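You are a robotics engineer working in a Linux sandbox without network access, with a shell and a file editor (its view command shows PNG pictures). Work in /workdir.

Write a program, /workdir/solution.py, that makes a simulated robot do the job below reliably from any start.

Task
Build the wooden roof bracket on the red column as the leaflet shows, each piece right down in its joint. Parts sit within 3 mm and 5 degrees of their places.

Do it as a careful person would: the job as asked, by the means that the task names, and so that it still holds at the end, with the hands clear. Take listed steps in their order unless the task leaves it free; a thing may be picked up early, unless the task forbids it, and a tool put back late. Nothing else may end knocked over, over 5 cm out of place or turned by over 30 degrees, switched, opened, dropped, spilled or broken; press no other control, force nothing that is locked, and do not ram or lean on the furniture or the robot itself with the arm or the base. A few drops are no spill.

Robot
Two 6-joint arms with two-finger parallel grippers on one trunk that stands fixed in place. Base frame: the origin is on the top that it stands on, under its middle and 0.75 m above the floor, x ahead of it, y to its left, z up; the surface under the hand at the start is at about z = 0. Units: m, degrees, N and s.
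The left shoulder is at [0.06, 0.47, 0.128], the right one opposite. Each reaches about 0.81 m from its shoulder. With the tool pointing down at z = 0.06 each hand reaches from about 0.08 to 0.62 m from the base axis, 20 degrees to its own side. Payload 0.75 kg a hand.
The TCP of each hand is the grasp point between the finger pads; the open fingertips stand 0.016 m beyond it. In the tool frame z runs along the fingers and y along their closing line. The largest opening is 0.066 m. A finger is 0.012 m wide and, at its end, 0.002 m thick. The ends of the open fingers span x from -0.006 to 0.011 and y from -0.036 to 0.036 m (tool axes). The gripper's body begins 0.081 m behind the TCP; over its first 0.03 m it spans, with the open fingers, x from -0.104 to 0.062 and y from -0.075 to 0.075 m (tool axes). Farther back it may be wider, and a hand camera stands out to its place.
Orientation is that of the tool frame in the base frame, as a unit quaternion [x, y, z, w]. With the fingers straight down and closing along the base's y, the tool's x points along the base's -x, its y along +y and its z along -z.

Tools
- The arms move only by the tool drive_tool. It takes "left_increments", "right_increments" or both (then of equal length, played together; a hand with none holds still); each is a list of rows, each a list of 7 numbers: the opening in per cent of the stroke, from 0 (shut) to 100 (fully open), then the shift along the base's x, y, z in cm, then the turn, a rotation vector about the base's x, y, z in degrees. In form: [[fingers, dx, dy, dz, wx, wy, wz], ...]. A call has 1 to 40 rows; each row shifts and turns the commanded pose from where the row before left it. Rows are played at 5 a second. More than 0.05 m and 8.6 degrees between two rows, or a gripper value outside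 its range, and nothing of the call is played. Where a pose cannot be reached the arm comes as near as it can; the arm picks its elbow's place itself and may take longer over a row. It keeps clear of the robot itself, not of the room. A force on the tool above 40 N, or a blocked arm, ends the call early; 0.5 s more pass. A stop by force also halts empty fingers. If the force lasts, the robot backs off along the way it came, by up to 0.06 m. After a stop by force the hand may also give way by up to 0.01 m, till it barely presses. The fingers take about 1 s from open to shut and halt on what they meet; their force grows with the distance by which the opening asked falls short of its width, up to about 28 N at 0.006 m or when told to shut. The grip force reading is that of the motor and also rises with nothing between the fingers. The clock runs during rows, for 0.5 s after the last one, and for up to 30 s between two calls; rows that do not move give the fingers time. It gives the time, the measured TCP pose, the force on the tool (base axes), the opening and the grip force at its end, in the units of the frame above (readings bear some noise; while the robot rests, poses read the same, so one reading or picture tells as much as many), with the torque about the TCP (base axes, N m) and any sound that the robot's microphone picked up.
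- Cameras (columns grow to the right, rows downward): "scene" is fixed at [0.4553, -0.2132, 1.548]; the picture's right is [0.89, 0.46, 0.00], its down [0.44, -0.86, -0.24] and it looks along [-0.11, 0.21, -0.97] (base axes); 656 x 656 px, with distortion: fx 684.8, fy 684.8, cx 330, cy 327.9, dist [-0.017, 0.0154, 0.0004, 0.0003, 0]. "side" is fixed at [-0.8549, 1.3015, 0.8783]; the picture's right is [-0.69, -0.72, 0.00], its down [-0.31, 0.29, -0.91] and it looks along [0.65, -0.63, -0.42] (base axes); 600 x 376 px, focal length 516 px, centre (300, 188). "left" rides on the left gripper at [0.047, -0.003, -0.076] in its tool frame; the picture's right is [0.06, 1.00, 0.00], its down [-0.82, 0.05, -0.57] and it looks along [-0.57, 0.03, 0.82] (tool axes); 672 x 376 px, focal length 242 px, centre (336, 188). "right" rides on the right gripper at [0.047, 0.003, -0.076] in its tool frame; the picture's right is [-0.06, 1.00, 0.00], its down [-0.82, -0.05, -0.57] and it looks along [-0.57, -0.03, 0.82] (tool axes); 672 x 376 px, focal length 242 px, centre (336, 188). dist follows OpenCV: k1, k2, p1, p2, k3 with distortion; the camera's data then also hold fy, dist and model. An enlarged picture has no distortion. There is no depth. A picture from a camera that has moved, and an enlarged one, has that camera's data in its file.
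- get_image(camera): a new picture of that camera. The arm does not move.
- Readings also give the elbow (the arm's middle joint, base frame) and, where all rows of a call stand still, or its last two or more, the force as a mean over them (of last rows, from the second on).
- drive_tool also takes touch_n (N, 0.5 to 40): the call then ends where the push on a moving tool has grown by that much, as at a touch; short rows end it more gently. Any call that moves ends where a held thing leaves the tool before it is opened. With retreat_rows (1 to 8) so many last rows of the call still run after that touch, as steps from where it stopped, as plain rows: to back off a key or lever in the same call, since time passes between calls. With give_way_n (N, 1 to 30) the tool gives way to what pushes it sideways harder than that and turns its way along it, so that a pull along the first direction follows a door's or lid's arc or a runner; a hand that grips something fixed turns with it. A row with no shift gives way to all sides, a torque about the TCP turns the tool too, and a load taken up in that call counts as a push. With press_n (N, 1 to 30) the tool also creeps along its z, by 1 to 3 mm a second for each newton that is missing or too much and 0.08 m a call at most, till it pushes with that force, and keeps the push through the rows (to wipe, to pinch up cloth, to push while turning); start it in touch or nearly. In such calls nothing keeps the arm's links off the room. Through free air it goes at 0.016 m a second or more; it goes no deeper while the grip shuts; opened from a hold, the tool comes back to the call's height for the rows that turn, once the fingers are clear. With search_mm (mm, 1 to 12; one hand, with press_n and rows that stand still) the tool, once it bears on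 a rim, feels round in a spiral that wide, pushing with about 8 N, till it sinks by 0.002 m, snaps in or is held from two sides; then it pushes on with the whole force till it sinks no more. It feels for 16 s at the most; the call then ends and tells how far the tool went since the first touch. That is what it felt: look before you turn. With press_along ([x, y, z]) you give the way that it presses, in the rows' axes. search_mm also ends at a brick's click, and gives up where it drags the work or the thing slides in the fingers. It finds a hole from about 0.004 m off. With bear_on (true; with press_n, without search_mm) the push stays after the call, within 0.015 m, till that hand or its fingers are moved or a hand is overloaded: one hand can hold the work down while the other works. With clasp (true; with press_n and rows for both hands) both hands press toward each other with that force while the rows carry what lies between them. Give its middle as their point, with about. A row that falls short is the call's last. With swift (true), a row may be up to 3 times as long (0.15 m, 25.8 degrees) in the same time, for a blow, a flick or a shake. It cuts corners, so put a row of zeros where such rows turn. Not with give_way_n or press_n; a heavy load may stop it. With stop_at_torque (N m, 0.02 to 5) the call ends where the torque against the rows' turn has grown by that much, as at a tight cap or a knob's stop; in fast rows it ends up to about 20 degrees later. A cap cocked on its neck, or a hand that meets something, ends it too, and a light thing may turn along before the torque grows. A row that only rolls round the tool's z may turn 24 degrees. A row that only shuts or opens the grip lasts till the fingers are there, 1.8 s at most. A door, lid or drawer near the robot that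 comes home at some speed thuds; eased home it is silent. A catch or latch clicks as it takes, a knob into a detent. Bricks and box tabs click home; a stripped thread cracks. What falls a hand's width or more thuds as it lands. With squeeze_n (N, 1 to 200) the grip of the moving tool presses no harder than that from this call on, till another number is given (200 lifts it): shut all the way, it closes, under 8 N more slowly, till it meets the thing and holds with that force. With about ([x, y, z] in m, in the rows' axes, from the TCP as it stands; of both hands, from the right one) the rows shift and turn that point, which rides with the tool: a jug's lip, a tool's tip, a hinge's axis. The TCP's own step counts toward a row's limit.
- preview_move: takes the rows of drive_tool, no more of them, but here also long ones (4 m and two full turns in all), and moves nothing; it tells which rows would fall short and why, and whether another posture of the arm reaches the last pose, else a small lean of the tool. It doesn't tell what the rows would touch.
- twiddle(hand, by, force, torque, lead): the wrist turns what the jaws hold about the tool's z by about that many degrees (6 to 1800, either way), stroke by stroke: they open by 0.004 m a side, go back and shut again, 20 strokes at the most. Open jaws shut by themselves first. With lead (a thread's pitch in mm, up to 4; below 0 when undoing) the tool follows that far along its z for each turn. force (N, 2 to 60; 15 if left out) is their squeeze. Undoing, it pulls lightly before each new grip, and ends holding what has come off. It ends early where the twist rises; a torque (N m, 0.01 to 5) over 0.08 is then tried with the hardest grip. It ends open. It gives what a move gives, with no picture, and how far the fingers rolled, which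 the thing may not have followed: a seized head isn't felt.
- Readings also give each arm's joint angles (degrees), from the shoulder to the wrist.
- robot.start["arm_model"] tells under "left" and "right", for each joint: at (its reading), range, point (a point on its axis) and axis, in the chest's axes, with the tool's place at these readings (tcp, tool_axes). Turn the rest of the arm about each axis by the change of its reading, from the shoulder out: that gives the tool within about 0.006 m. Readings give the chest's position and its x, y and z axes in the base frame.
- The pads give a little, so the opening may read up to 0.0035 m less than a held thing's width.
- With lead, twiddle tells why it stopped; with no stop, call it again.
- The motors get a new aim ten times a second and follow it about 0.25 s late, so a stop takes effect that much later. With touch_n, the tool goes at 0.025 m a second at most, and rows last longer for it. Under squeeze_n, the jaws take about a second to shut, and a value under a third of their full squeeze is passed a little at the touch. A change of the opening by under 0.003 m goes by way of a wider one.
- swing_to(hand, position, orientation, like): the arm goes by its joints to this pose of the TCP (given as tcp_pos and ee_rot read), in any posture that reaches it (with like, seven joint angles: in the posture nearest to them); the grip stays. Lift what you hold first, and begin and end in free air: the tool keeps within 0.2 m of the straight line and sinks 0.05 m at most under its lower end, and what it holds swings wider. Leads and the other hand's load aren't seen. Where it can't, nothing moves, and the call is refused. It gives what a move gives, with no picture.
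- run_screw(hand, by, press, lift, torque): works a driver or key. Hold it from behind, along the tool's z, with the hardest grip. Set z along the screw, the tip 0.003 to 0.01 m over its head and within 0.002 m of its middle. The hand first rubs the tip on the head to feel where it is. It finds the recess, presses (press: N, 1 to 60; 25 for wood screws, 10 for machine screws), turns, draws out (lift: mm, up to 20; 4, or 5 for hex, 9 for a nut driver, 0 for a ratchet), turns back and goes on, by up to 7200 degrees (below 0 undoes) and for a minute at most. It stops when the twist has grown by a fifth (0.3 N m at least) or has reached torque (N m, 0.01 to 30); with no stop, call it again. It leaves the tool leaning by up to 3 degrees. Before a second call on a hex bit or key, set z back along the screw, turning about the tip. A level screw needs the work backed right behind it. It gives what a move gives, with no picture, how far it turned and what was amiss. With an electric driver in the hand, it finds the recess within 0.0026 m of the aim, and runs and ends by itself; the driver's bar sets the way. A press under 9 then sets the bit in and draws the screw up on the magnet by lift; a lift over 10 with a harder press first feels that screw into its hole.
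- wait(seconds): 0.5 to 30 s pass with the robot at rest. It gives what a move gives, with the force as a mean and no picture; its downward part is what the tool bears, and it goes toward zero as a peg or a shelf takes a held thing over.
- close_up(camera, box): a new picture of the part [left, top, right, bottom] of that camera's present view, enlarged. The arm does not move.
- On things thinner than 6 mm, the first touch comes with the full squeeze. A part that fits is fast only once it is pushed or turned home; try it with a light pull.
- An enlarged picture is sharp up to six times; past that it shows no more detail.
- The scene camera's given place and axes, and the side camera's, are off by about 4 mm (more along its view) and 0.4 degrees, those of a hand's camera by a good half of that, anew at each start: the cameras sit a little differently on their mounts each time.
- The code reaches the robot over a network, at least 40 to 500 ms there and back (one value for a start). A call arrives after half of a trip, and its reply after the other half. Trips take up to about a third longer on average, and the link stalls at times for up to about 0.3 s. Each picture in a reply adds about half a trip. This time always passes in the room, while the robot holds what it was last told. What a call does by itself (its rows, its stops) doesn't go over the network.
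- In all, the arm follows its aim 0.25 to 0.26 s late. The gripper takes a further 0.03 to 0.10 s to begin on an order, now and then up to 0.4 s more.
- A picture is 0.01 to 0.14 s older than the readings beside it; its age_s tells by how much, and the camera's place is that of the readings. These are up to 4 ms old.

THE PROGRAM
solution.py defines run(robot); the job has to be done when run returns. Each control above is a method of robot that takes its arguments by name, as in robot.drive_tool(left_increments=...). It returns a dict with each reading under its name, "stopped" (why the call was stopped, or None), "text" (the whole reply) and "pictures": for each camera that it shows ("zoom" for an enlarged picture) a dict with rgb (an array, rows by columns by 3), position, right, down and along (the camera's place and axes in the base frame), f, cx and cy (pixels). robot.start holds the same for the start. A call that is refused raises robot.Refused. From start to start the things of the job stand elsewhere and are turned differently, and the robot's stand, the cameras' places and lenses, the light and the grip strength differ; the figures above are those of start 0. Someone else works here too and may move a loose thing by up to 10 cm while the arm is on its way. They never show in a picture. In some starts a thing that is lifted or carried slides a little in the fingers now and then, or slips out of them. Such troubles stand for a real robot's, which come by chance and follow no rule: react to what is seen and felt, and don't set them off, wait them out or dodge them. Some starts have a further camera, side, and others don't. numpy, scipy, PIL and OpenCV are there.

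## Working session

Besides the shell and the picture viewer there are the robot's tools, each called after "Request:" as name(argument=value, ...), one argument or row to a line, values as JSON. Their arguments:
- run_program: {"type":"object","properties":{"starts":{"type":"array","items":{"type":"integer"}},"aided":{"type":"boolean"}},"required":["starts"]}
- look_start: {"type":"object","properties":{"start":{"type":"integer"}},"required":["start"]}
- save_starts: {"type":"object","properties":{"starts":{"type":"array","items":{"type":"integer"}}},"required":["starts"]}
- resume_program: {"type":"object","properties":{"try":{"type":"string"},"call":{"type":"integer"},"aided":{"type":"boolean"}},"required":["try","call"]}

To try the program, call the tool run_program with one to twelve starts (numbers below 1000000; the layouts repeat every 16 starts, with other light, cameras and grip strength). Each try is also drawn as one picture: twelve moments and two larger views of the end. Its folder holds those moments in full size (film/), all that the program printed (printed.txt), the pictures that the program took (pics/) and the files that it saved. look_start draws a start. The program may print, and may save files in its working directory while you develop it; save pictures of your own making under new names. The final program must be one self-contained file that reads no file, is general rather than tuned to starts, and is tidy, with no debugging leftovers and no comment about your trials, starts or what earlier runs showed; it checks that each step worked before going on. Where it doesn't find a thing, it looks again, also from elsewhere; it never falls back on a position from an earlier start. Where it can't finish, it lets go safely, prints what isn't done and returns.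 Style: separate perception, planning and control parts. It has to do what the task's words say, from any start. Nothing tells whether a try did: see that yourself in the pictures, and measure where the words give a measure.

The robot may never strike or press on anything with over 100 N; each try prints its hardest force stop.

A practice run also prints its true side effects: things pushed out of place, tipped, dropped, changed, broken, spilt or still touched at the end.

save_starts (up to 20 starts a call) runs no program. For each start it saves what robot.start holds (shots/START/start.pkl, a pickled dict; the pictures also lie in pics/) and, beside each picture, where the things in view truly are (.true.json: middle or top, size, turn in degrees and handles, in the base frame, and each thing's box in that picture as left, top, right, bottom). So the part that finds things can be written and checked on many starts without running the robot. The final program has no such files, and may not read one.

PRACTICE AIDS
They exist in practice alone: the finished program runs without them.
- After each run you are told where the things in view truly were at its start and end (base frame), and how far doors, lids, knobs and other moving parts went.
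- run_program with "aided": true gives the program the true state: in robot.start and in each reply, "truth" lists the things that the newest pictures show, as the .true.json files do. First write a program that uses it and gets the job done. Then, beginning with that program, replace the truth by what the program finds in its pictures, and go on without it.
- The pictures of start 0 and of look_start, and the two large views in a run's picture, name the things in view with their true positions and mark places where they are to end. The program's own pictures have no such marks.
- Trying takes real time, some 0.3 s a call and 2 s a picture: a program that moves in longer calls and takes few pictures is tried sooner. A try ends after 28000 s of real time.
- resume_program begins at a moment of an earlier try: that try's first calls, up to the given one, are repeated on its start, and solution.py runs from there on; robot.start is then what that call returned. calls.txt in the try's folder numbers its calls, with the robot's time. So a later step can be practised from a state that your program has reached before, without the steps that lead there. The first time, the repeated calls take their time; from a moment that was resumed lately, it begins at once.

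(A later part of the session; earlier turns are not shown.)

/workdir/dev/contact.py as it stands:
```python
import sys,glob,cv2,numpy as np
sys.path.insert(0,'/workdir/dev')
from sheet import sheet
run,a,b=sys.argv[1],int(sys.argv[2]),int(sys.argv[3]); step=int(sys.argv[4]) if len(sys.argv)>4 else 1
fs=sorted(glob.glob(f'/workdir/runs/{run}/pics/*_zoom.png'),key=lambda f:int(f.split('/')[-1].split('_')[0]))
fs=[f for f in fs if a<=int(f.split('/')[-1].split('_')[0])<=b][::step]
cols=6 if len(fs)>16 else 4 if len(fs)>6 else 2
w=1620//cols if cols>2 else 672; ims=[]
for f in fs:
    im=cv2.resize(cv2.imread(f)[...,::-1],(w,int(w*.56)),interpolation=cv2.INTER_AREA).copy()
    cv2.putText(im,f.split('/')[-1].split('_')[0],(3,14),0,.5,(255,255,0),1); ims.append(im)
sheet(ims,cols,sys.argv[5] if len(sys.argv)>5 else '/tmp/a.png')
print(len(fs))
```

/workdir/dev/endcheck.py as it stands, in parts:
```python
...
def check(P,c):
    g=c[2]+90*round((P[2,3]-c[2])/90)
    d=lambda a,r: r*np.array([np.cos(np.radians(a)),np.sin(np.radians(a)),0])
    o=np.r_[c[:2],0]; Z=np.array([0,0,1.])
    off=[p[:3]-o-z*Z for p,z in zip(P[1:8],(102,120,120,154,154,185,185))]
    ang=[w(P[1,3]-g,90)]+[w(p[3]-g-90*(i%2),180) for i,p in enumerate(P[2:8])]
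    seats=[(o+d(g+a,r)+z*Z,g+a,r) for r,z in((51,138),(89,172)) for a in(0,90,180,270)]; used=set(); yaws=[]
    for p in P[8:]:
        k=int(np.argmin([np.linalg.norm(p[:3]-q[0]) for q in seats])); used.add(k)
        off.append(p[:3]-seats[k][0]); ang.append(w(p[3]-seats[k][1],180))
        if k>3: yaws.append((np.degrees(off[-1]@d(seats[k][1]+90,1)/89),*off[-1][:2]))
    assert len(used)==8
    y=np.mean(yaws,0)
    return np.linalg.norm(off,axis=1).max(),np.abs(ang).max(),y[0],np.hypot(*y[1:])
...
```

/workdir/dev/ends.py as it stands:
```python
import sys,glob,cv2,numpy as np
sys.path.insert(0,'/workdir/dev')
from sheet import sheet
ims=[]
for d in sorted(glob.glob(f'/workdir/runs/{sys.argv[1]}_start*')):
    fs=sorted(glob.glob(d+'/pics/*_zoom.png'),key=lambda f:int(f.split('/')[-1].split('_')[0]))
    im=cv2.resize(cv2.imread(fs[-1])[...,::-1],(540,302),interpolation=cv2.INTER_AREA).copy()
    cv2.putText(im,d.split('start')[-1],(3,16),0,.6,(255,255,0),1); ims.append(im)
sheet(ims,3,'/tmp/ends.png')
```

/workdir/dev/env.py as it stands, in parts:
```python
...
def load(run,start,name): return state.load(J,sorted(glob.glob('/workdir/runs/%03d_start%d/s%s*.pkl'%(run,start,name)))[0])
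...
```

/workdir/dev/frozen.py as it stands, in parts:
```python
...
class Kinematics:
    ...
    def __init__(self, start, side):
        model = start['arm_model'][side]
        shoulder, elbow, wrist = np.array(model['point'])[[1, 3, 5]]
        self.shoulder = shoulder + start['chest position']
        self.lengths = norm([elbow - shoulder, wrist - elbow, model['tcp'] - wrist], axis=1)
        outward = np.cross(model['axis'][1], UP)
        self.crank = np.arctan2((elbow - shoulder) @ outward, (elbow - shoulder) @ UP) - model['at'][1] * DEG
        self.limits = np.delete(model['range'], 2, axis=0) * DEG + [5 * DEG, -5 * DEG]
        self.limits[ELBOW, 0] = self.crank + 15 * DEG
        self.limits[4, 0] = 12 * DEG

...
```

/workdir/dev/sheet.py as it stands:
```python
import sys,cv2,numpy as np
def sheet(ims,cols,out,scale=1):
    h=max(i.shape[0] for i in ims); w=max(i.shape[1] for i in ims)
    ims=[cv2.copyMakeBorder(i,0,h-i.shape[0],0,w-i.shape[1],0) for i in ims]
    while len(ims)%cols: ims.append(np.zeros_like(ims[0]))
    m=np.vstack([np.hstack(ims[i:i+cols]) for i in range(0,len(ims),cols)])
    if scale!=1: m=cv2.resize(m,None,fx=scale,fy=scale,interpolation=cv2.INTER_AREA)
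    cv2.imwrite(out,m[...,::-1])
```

```bash
cd /workdir/dev && python3 endcheck.py <<'EOF'
3018:"360 -41 47 105;360 -40 102 105;360 -40 120 -75;360 -41 120 -165;360 -40 154 -75;359 -40 154 -165;360 -40 185 -75;360 -40 185 -165;373 -90 138 105;311 -54 138 15;383 -126 172 105;336 46 172 105;445 -17 172 15;409 -27 138 15;274 -64 172 15;346 9 138 105"
3019:"326 200 47 -89;326 200 102 91;326 200 120 91;327 200 120 2;326 199 154 -88;327 200 154 -178;326 201 185 92;326 200 185 2;275 199 138 -178;377 201 138 -178;324 289 172 91;328 110 172 -89;415 202 172 -179;238 198 172 -178;327 150 138 -89;325 251 138 -89"
3020:"317 -5 47 -97;317 -5 102 83;317 -5 120 -97;317 -5 120 -6;317 -5 154 -97;317 -5 154 173;317 -5 185 83;316 -5 185 -7;405 -15 172 173;368 -11 138 174;323 45 138 83;327 83 172 83;311 -56 138 -97;228 5 172 -7;307 -93 172 83;266 1 138 173"
3021:"325 38 47 4;325 38 102 -87;326 38 120 -87;326 38 120 3;325 37 154 -87;325 38 154 3;326 37 185 93;326 37 185 3;323 89 138 93;331 -52 172 93;414 43 172 3;237 32 172 -177;320 126 172 93;329 -13 138 -87;275 35 138 3;376 41 138 -177"
3022:"210 39 47 -156;210 39 102 113;211 38 120 -67;210 39 120 -157;211 39 154 -67;210 38 154 -156;211 39 185 -67;211 39 185 -156;176 120 172 -67;246 -43 172 113;191 85 138 -66;292 74 172 -156;129 3 172 -156;257 59 138 -157;231 -8 138 -66;163 18 138 23"
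3023:"343 135 47 -25;343 135 102 155;343 134 120 65;343 135 120 -25;343 135 154 65;343 135 154 -25;343 134 185 -115;344 134 185 -25;423 97 172 -25;364 181 138 -115;296 156 138 155;389 113 138 -25;306 54 172 65;380 215 172 -115;262 173 172 155;321 88 138 65"
4004:"323 -50 47 -73;323 -50 102 108;323 -50 120 -73;323 -50 120 17;323 -50 154 107;323 -50 154 17;323 -50 185 -73;323 -51 185 -163;296 35 172 -73;339 -99 138 -73;350 -135 172 107;308 -2 138 108;275 -66 138 18;238 -77 172 -162;408 -24 172 17;372 -35 138 -163"
4005:"342 -6 47 -87;342 -7 102 92;342 -7 120 92;342 -7 120 -178;342 -6 154 92;342 -6 154 2;342 -6 185 -88;342 -6 185 -178;393 -4 138 2;292 -8 138 2;345 -95 172 92;431 -2 172 2;344 -58 138 91;341 44 138 92;339 83 172 92;253 -10 172 -178"
4014:"210 39 47 -156;211 39 102 114;211 40 120 -66;211 40 120 -156;211 39 154 -66;211 39 154 -156;211 40 185 -66;211 40 185 -156;176 120 172 -66;247 -43 172 114;190 86 138 -66;292 76 172 -156;130 3 172 24;257 60 138 -156;231 -7 138 -66;165 19 138 24"
EOF
sed 's/assert len(used)==8/assert len(used)==7/' endcheck.py > /tmp/e7.py; python3 /tmp/e7.py <<'EOF'
4008:"327 171 47 -51;327 171 102 -51;327 170 120 129;327 171 120 39;328 170 154 -51;328 171 154 -141;328 171 185 129;328 171 185 39;397 227 172 -141;360 131 138 -51;295 210 138 -51;288 139 138 39;384 101 172 -51;272 240 172 -51;259 115 172 39"
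EOF
cd ..; python3 dev/ends.py 046; ls runs/046_start4008/pics | sort -n | tail -4; python3 dev/contact.py 046_start4008 0 800 4 /tmp/a.png
```

```text
3018 rounded: worst 1.4 mm 0 deg | refined: worst 1.9 mm 0.2 deg, top yaw 0.6 shift 1.2
3019 rounded: worst 1.1 mm 1 deg | refined: worst 1.5 mm 0.5 deg, top yaw -0.2 shift 0.7
3020 rounded: worst 1.1 mm 1 deg | refined: worst 1.3 mm 1.2 deg, top yaw 0.7 shift 0.3
3021 rounded: worst 1.6 mm 1 deg | refined: worst 1.3 mm 0.6 deg, top yaw -0.1 shift 0.9
3022 rounded: worst 2.2 mm 1 deg | refined: worst 1.9 mm 0.7 deg, top yaw -0.3 shift 1.1
3023 rounded: worst 1.4 mm 0 deg | refined: worst 1.5 mm 0.2 deg, top yaw -0.2 shift 0.2
4004 rounded: worst 1.3 mm 1 deg | refined: worst 1.3 mm 0.6 deg, top yaw 0.1 shift 0.6
4005 rounded: worst 1.9 mm 2 deg | refined: worst 1.2 mm 1.5 deg, top yaw -0.2 shift 0.5
4014 rounded: worst 2.2 mm 0 deg | refined: worst 1.9 mm 0.3 deg, top yaw 0.2 shift 1.1
4008 rounded: worst 1.4 mm 0 deg | refined: worst 1.6 mm 0.5 deg, top yaw 0.5 shift 0.8
720_zoom.json
720_zoom.png
721_zoom.json
721_zoom.png
67
```

View /tmp/ends.png

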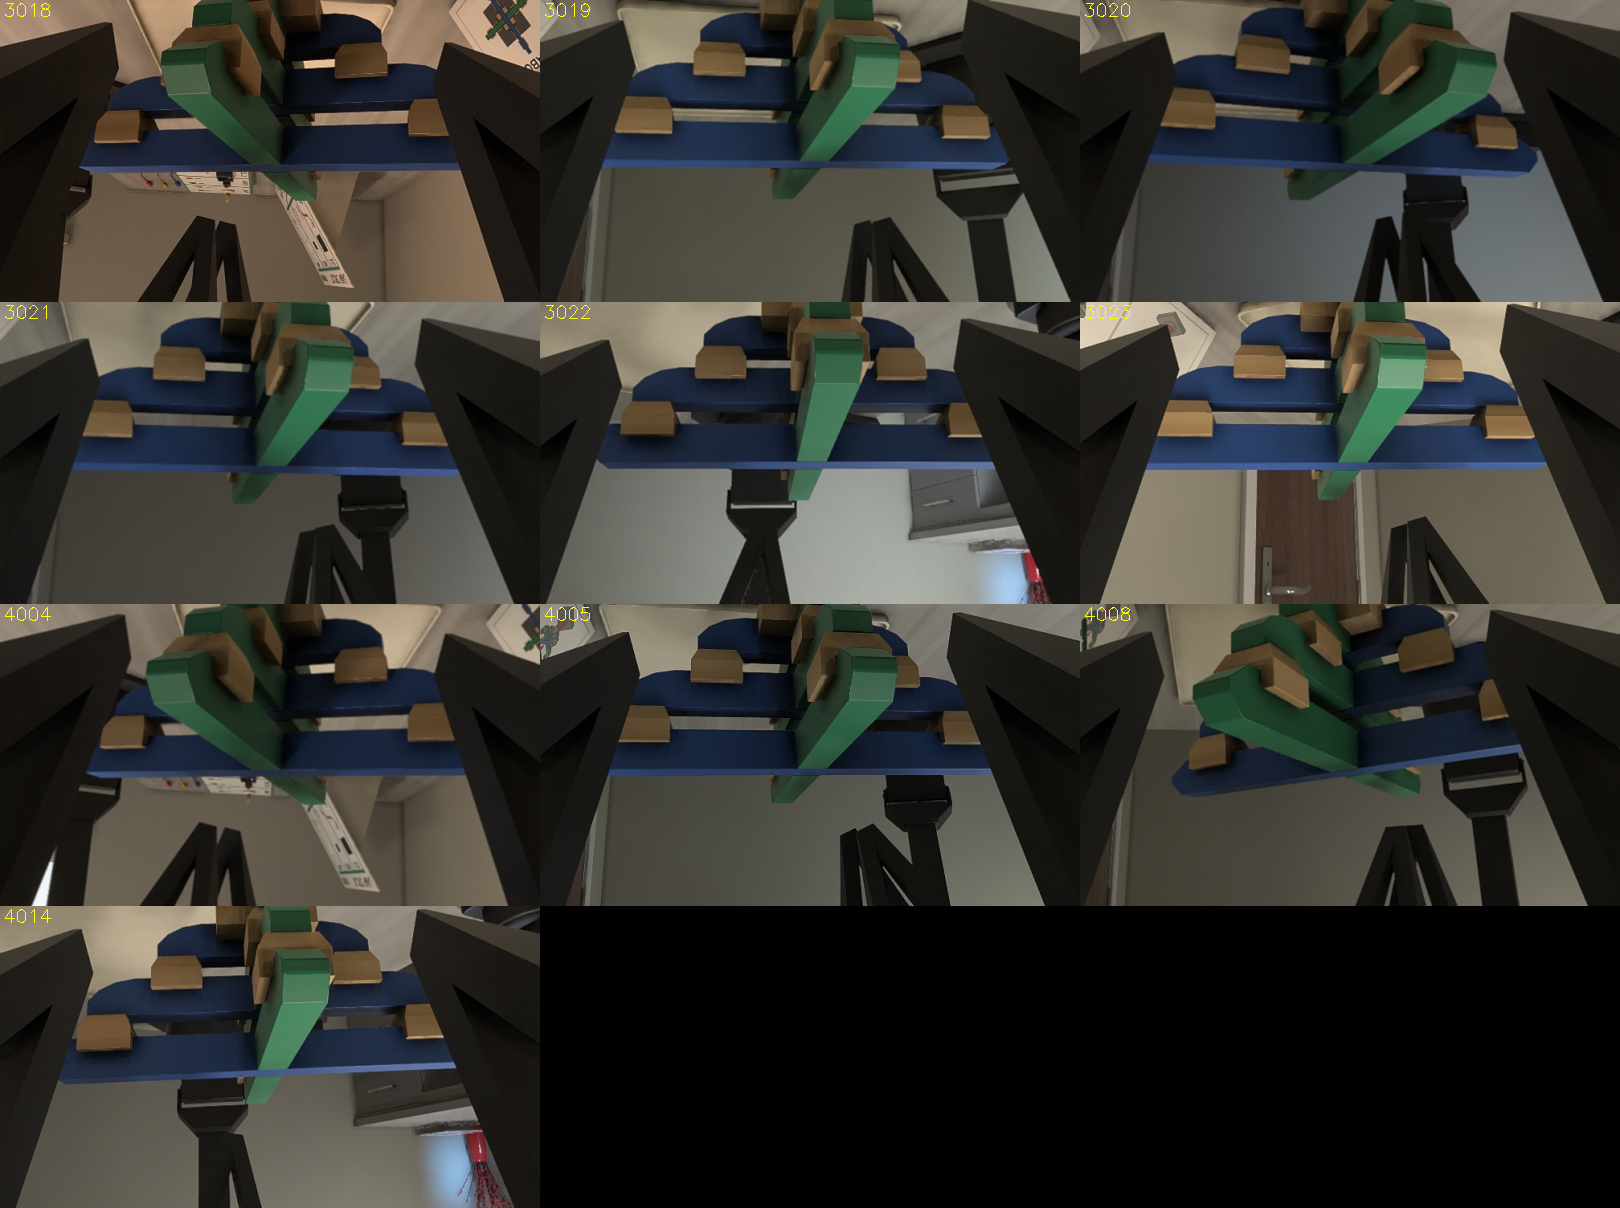

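View /tmp/a.png

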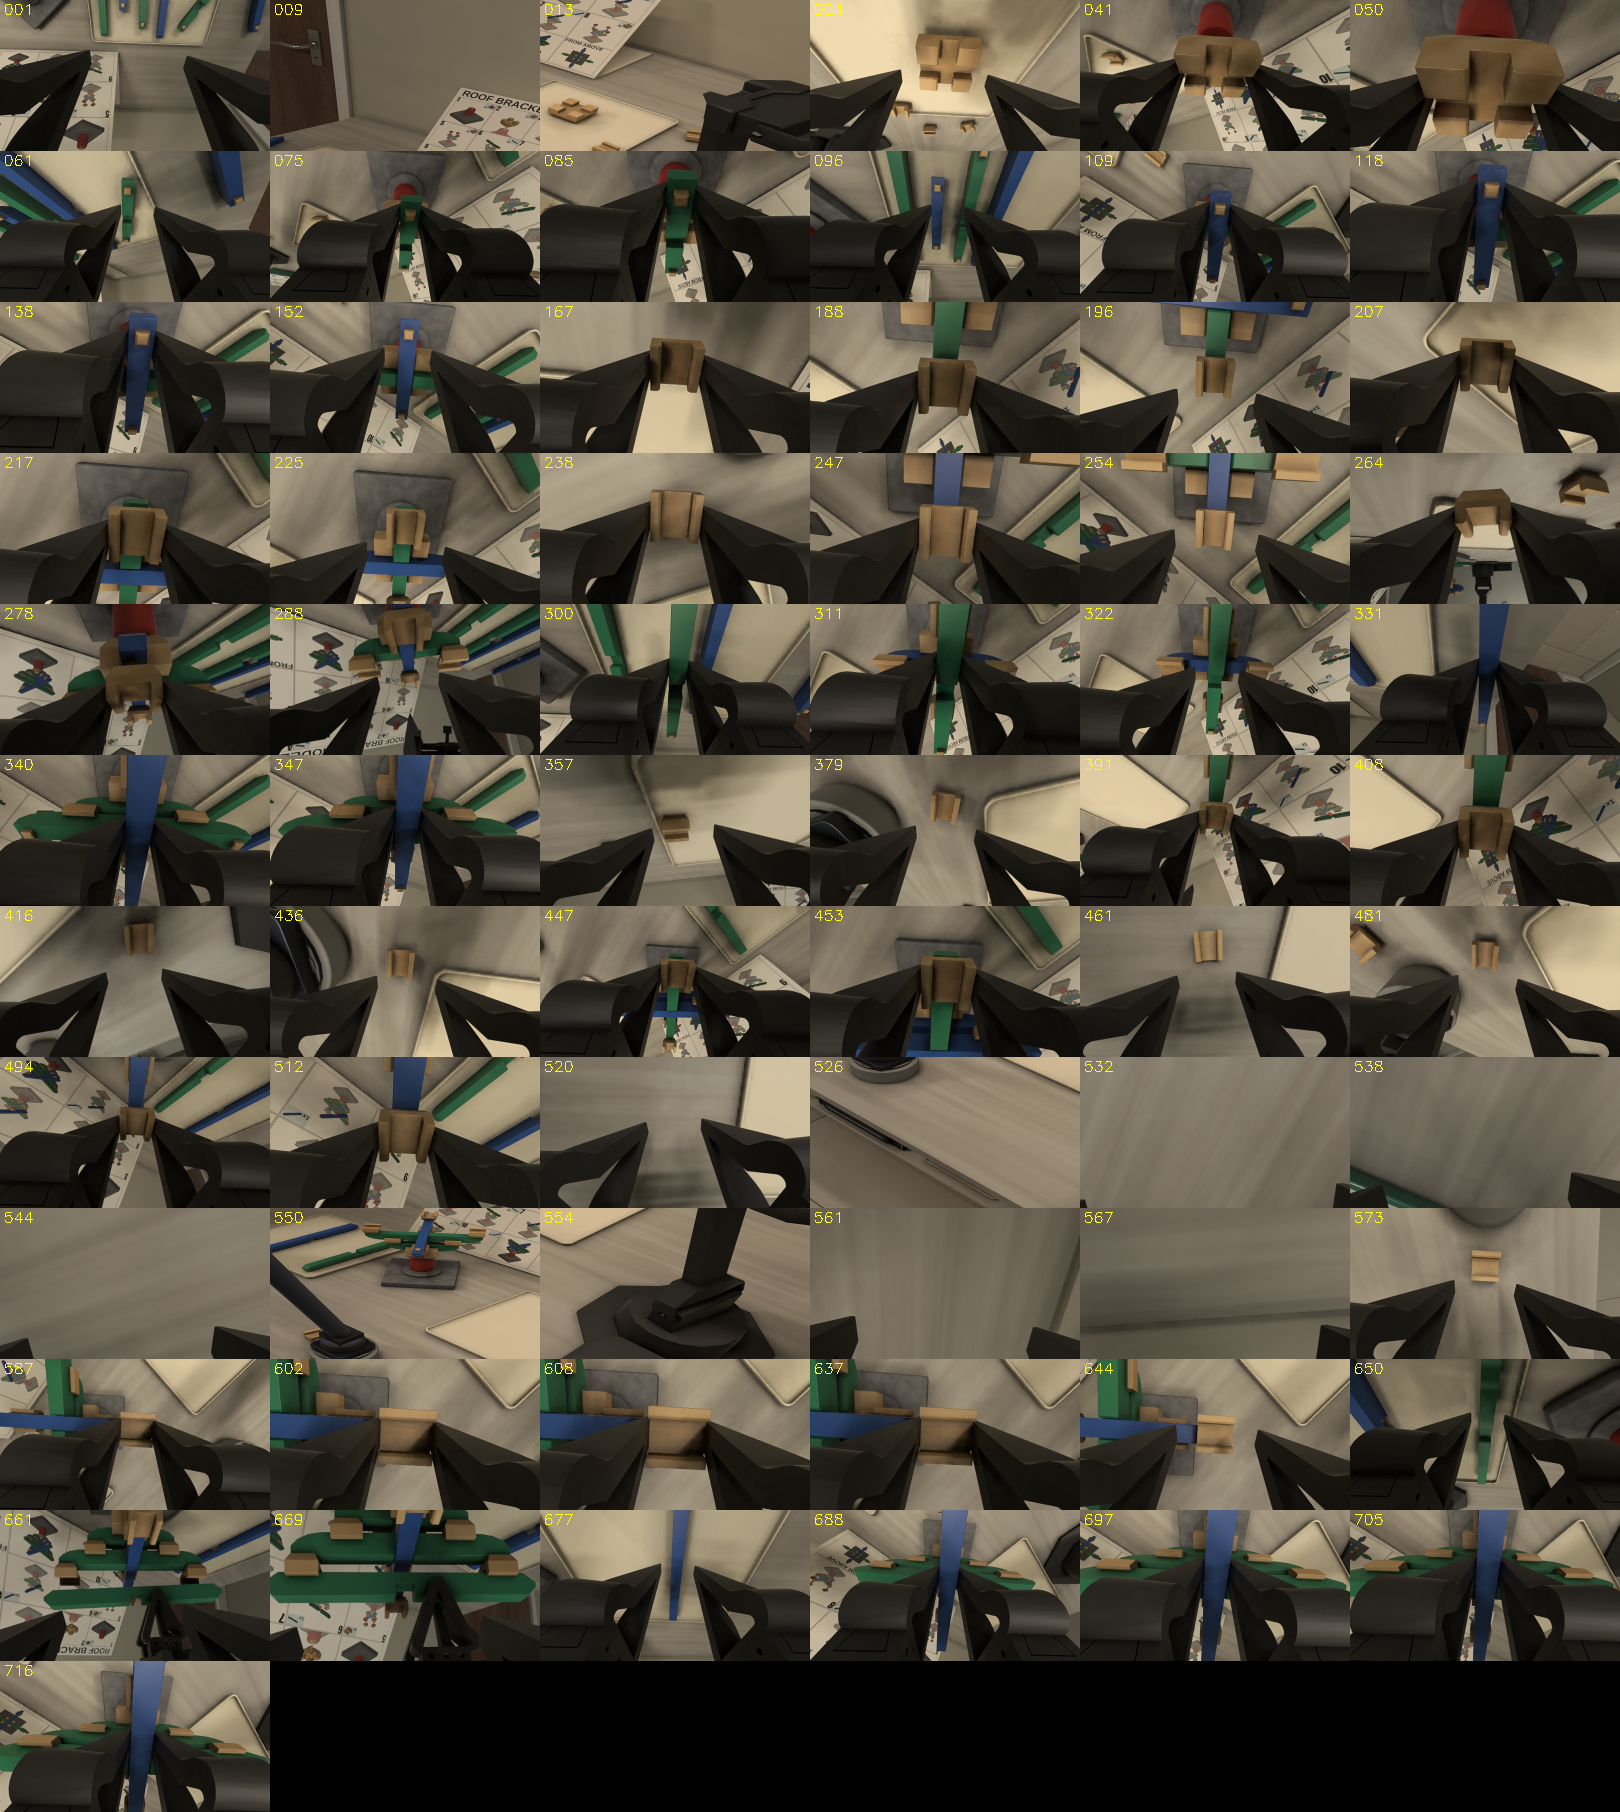

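View /workdir/runs/046_start4008/film.png

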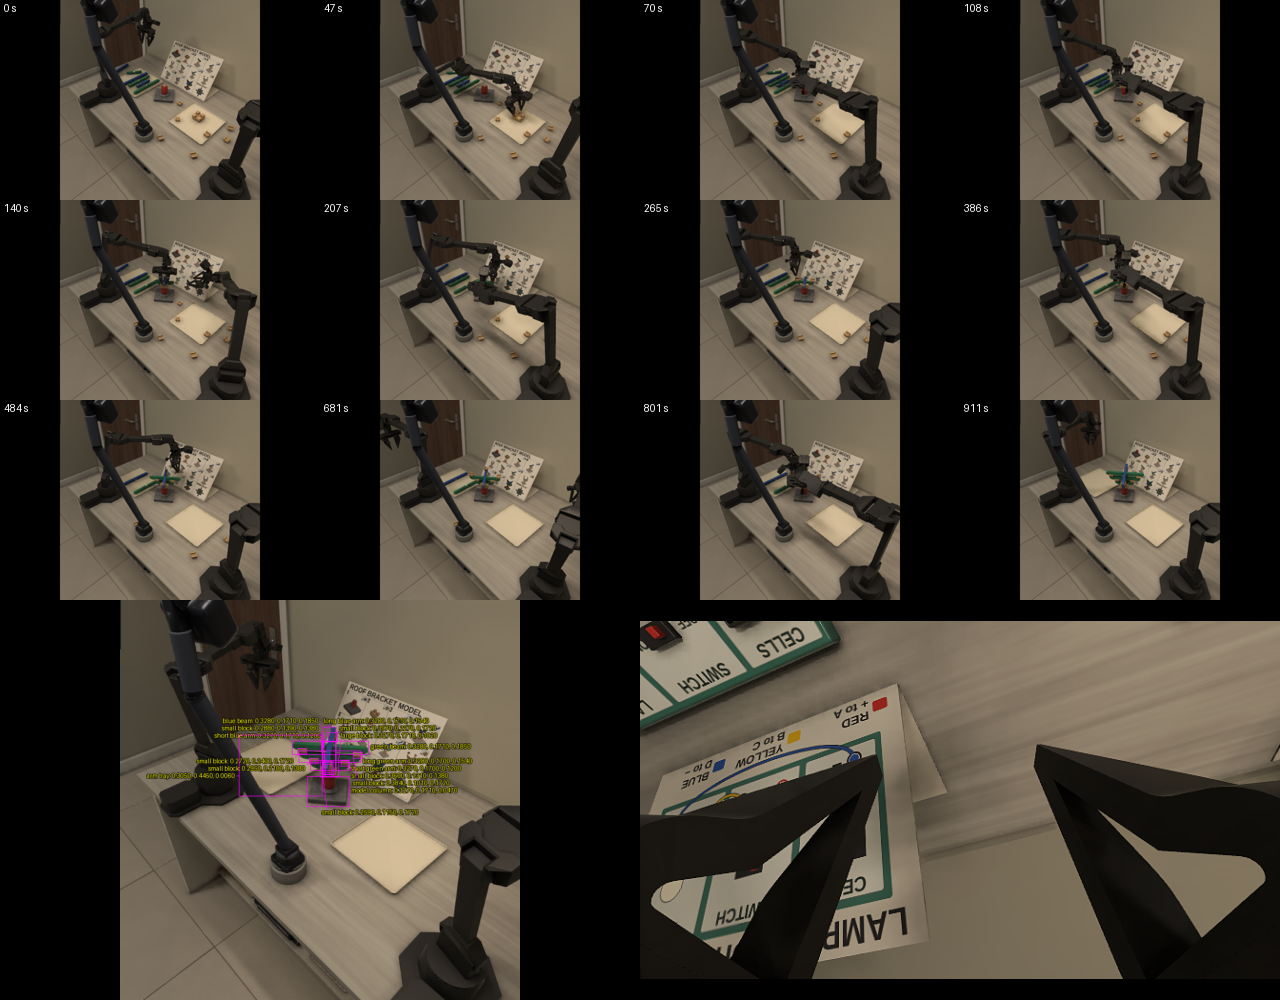

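```bash
cd /workdir && cat > /tmp/seat.py <<'EOF'
import sys,glob,json,cv2,numpy as np
sys.path.insert(0,'/workdir/dev')
from sheet import sheet
p=np.array([0.367,0.203,0.138]); ims=[]
fs=sorted(glob.glob('/workdir/runs/046_start4008/pics/*_zoom.png'),key=lambda f:int(f.split('/')[-1].split('_')[0]))
for f in fs:
    n=int(f.split('/')[-1].split('_')[0])
    if n<655: continue
    c=json.load(open(f[:-3]+'json')); d=p-c['position']; z=d@c['along']
    if z<=0: continue
    u,v=c['cx']+c['f']*(d@c['right'])/z,c['cy']+c['f']*(d@c['down'])/z
    im=cv2.imread(f)[...,::-1].copy()
    if not(0<u<im.shape[1] and 0<v<im.shape[0]): continue
    cv2.circle(im,(int(u),int(v)),28,(255,0,0),1); cv2.putText(im,str(n),(3,20),0,.7,(255,255,0),2)
    ims.append(cv2.resize(im,(540,302),interpolation=cv2.INTER_AREA))
print(len(ims)); sheet(ims[-12:],3,'/tmp/b.png')
EOF
python3 /tmp/seat.py; python3 dev/contact.py 046_start4005 160 620 3 /tmp/a.png
```

```text
26
56
```

View /tmp/b.png

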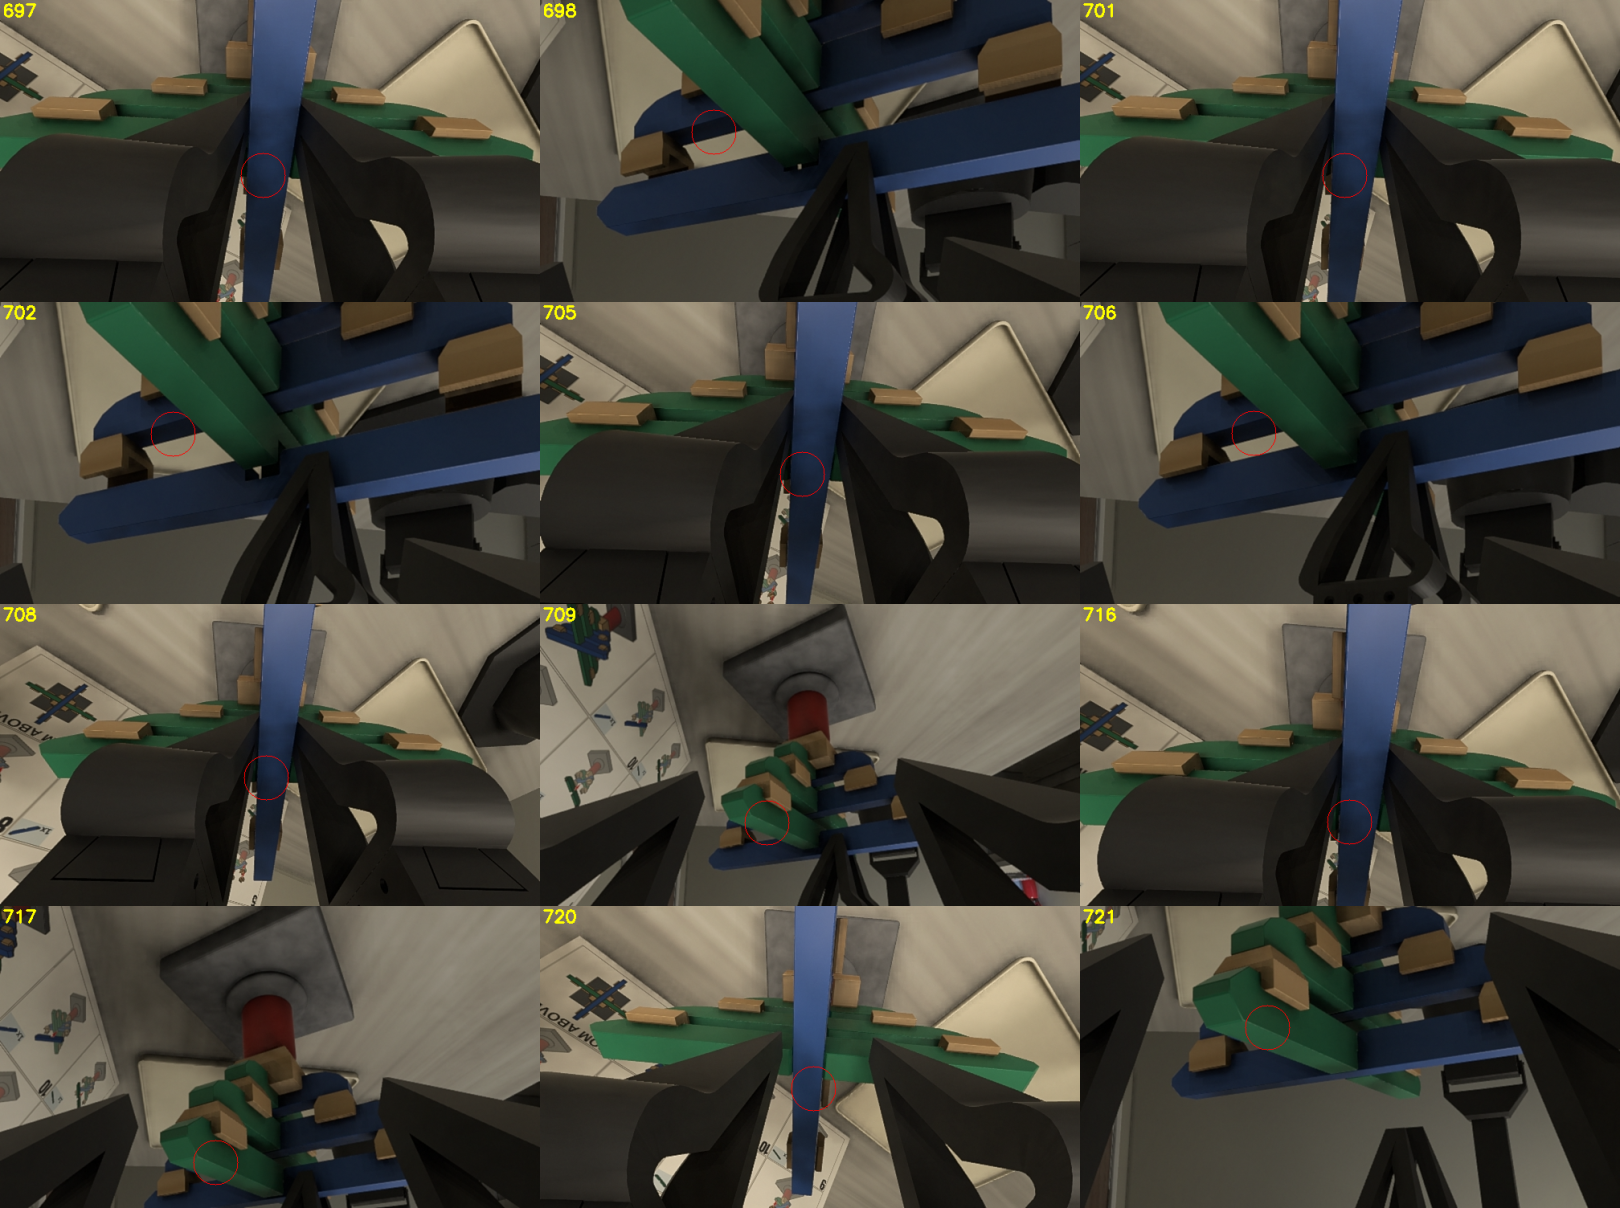

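View /tmp/a.png

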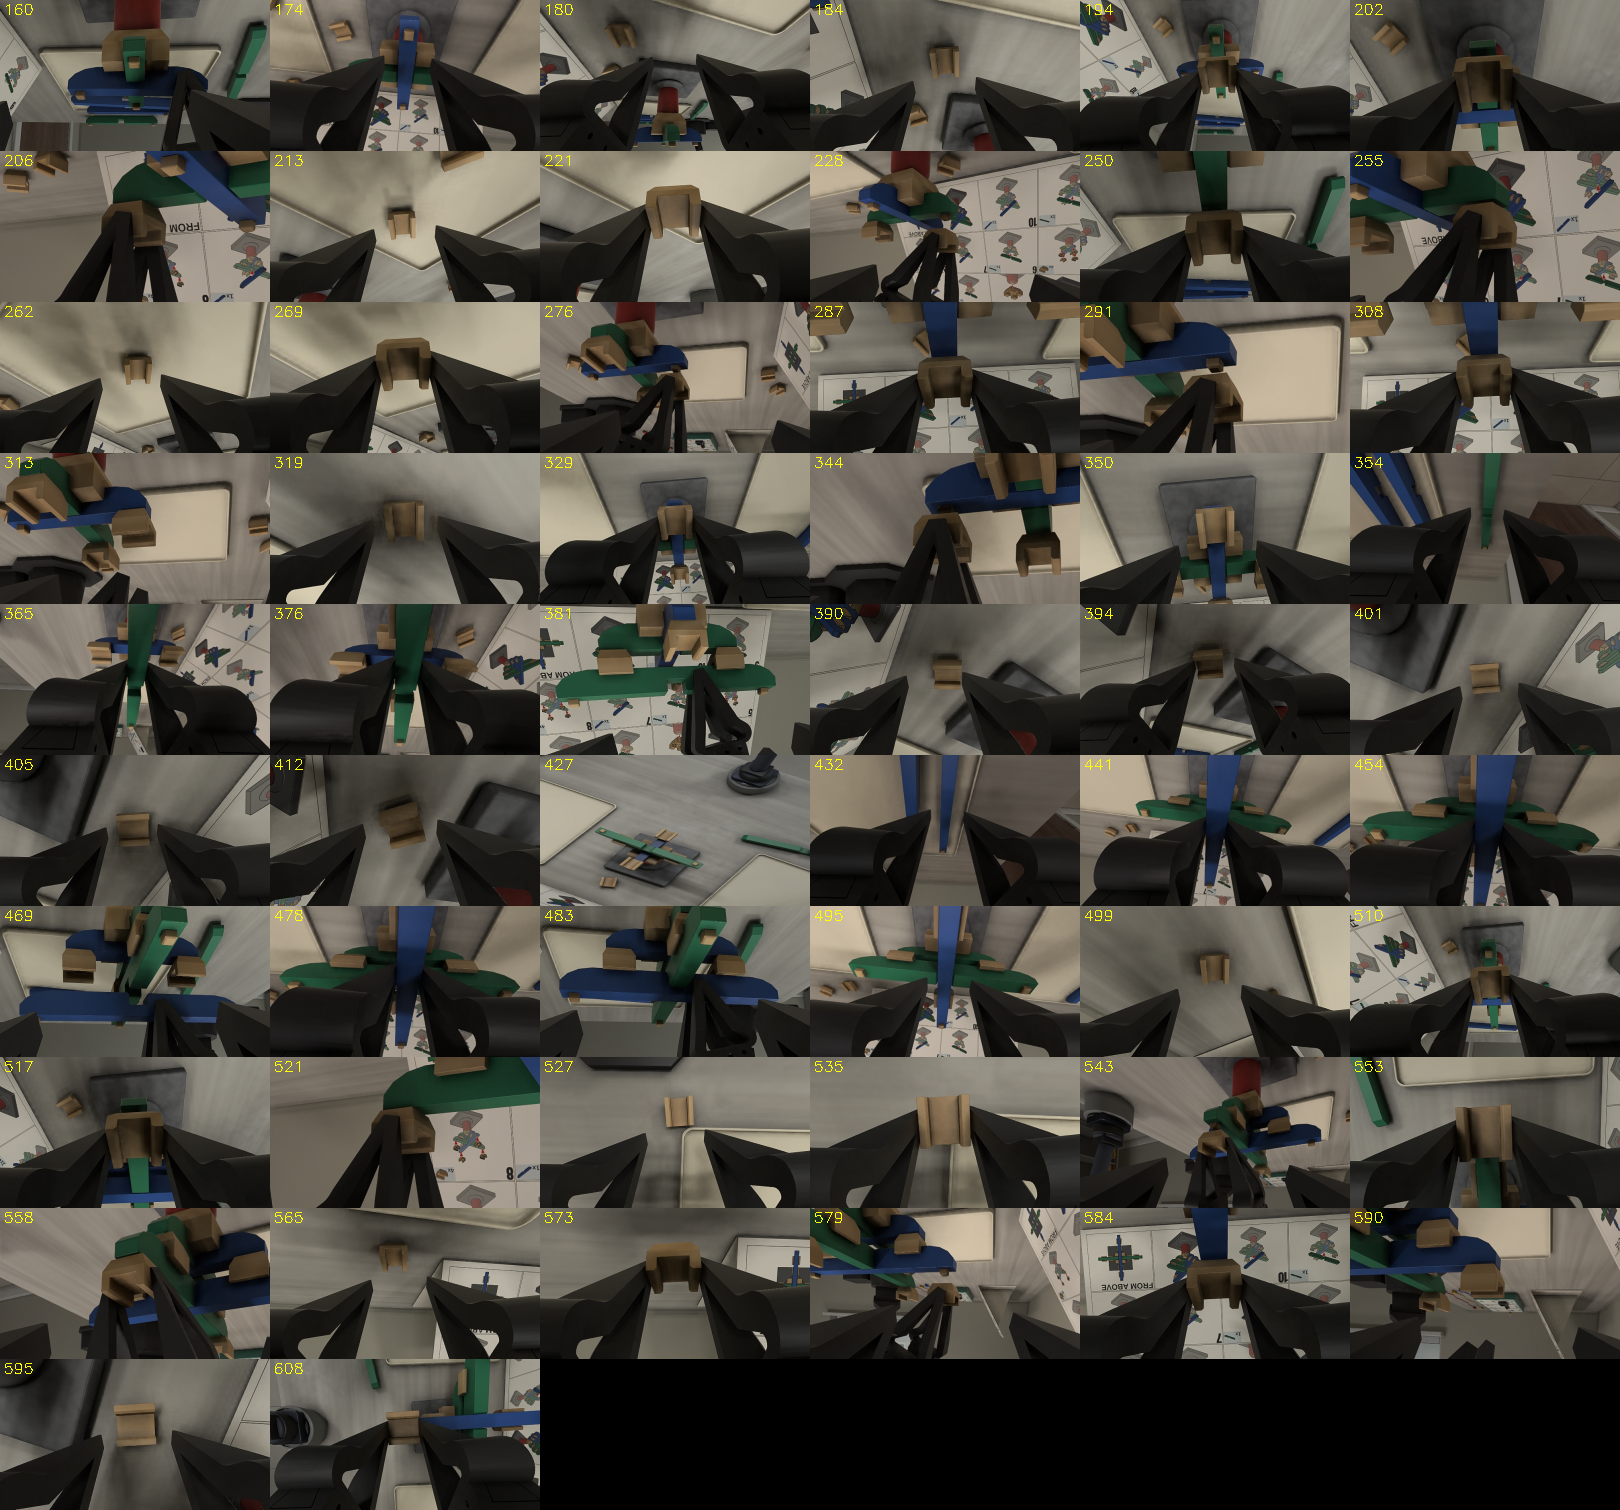

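```bash
cd /workdir && cmp solution.py runs/046_start4014/solution.py && cmp solution.py runs/045_start3008/solution.py && echo identical; grep -n "open(\|truth\|pickle\|imwrite\|np.load\|np.save" solution.py; grep -n "print(" solution.py; python3 dev/contact.py 045_start3013 36 122 1 /tmp/a.png
```

```text
identical
1610:                if not is_open(route[-1], step):
1621:                route.append(next((index for index in later if is_open(whole[route[-1]], whole[index])), route[-1] + 1))
1640:    def is_open(first, second):
1029:def footprint(bodies):
1195:        usable = overhead.lit & ~grown(footprint(trays), 2)
1368:        self.interest[overhead.lit | pieces | grown(footprint([site.leaflet] + site.built[:site.located]), 4)] = 0
2313:            print('Not in place:', ', '.join(seat.kind.name for seat in site.empty))
2315:            print('The bracket is built.')
2323:            print(f'Setback: {setback}.')
30
```

View /tmp/a.png

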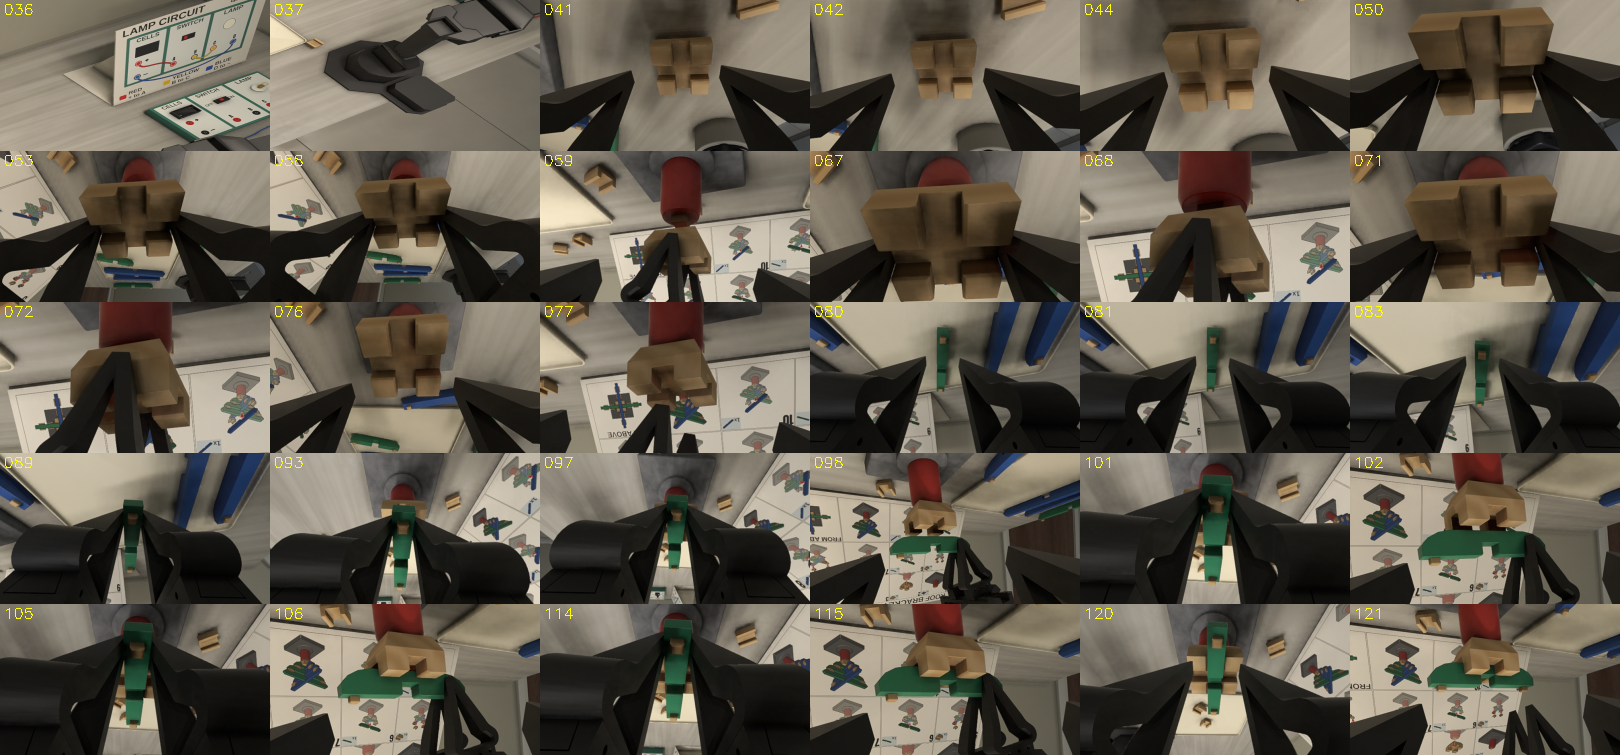

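```bash
cd /workdir && python3 dev/contact.py 045_start3013 236 296 1 /tmp/a.png;  python3 dev/contact.py 045_start3013 414 552 1 /tmp/b.png; python3 dev/contact.py 045_start3013 156 190 1 /tmp/c.png
```

```text
27
54
15
```

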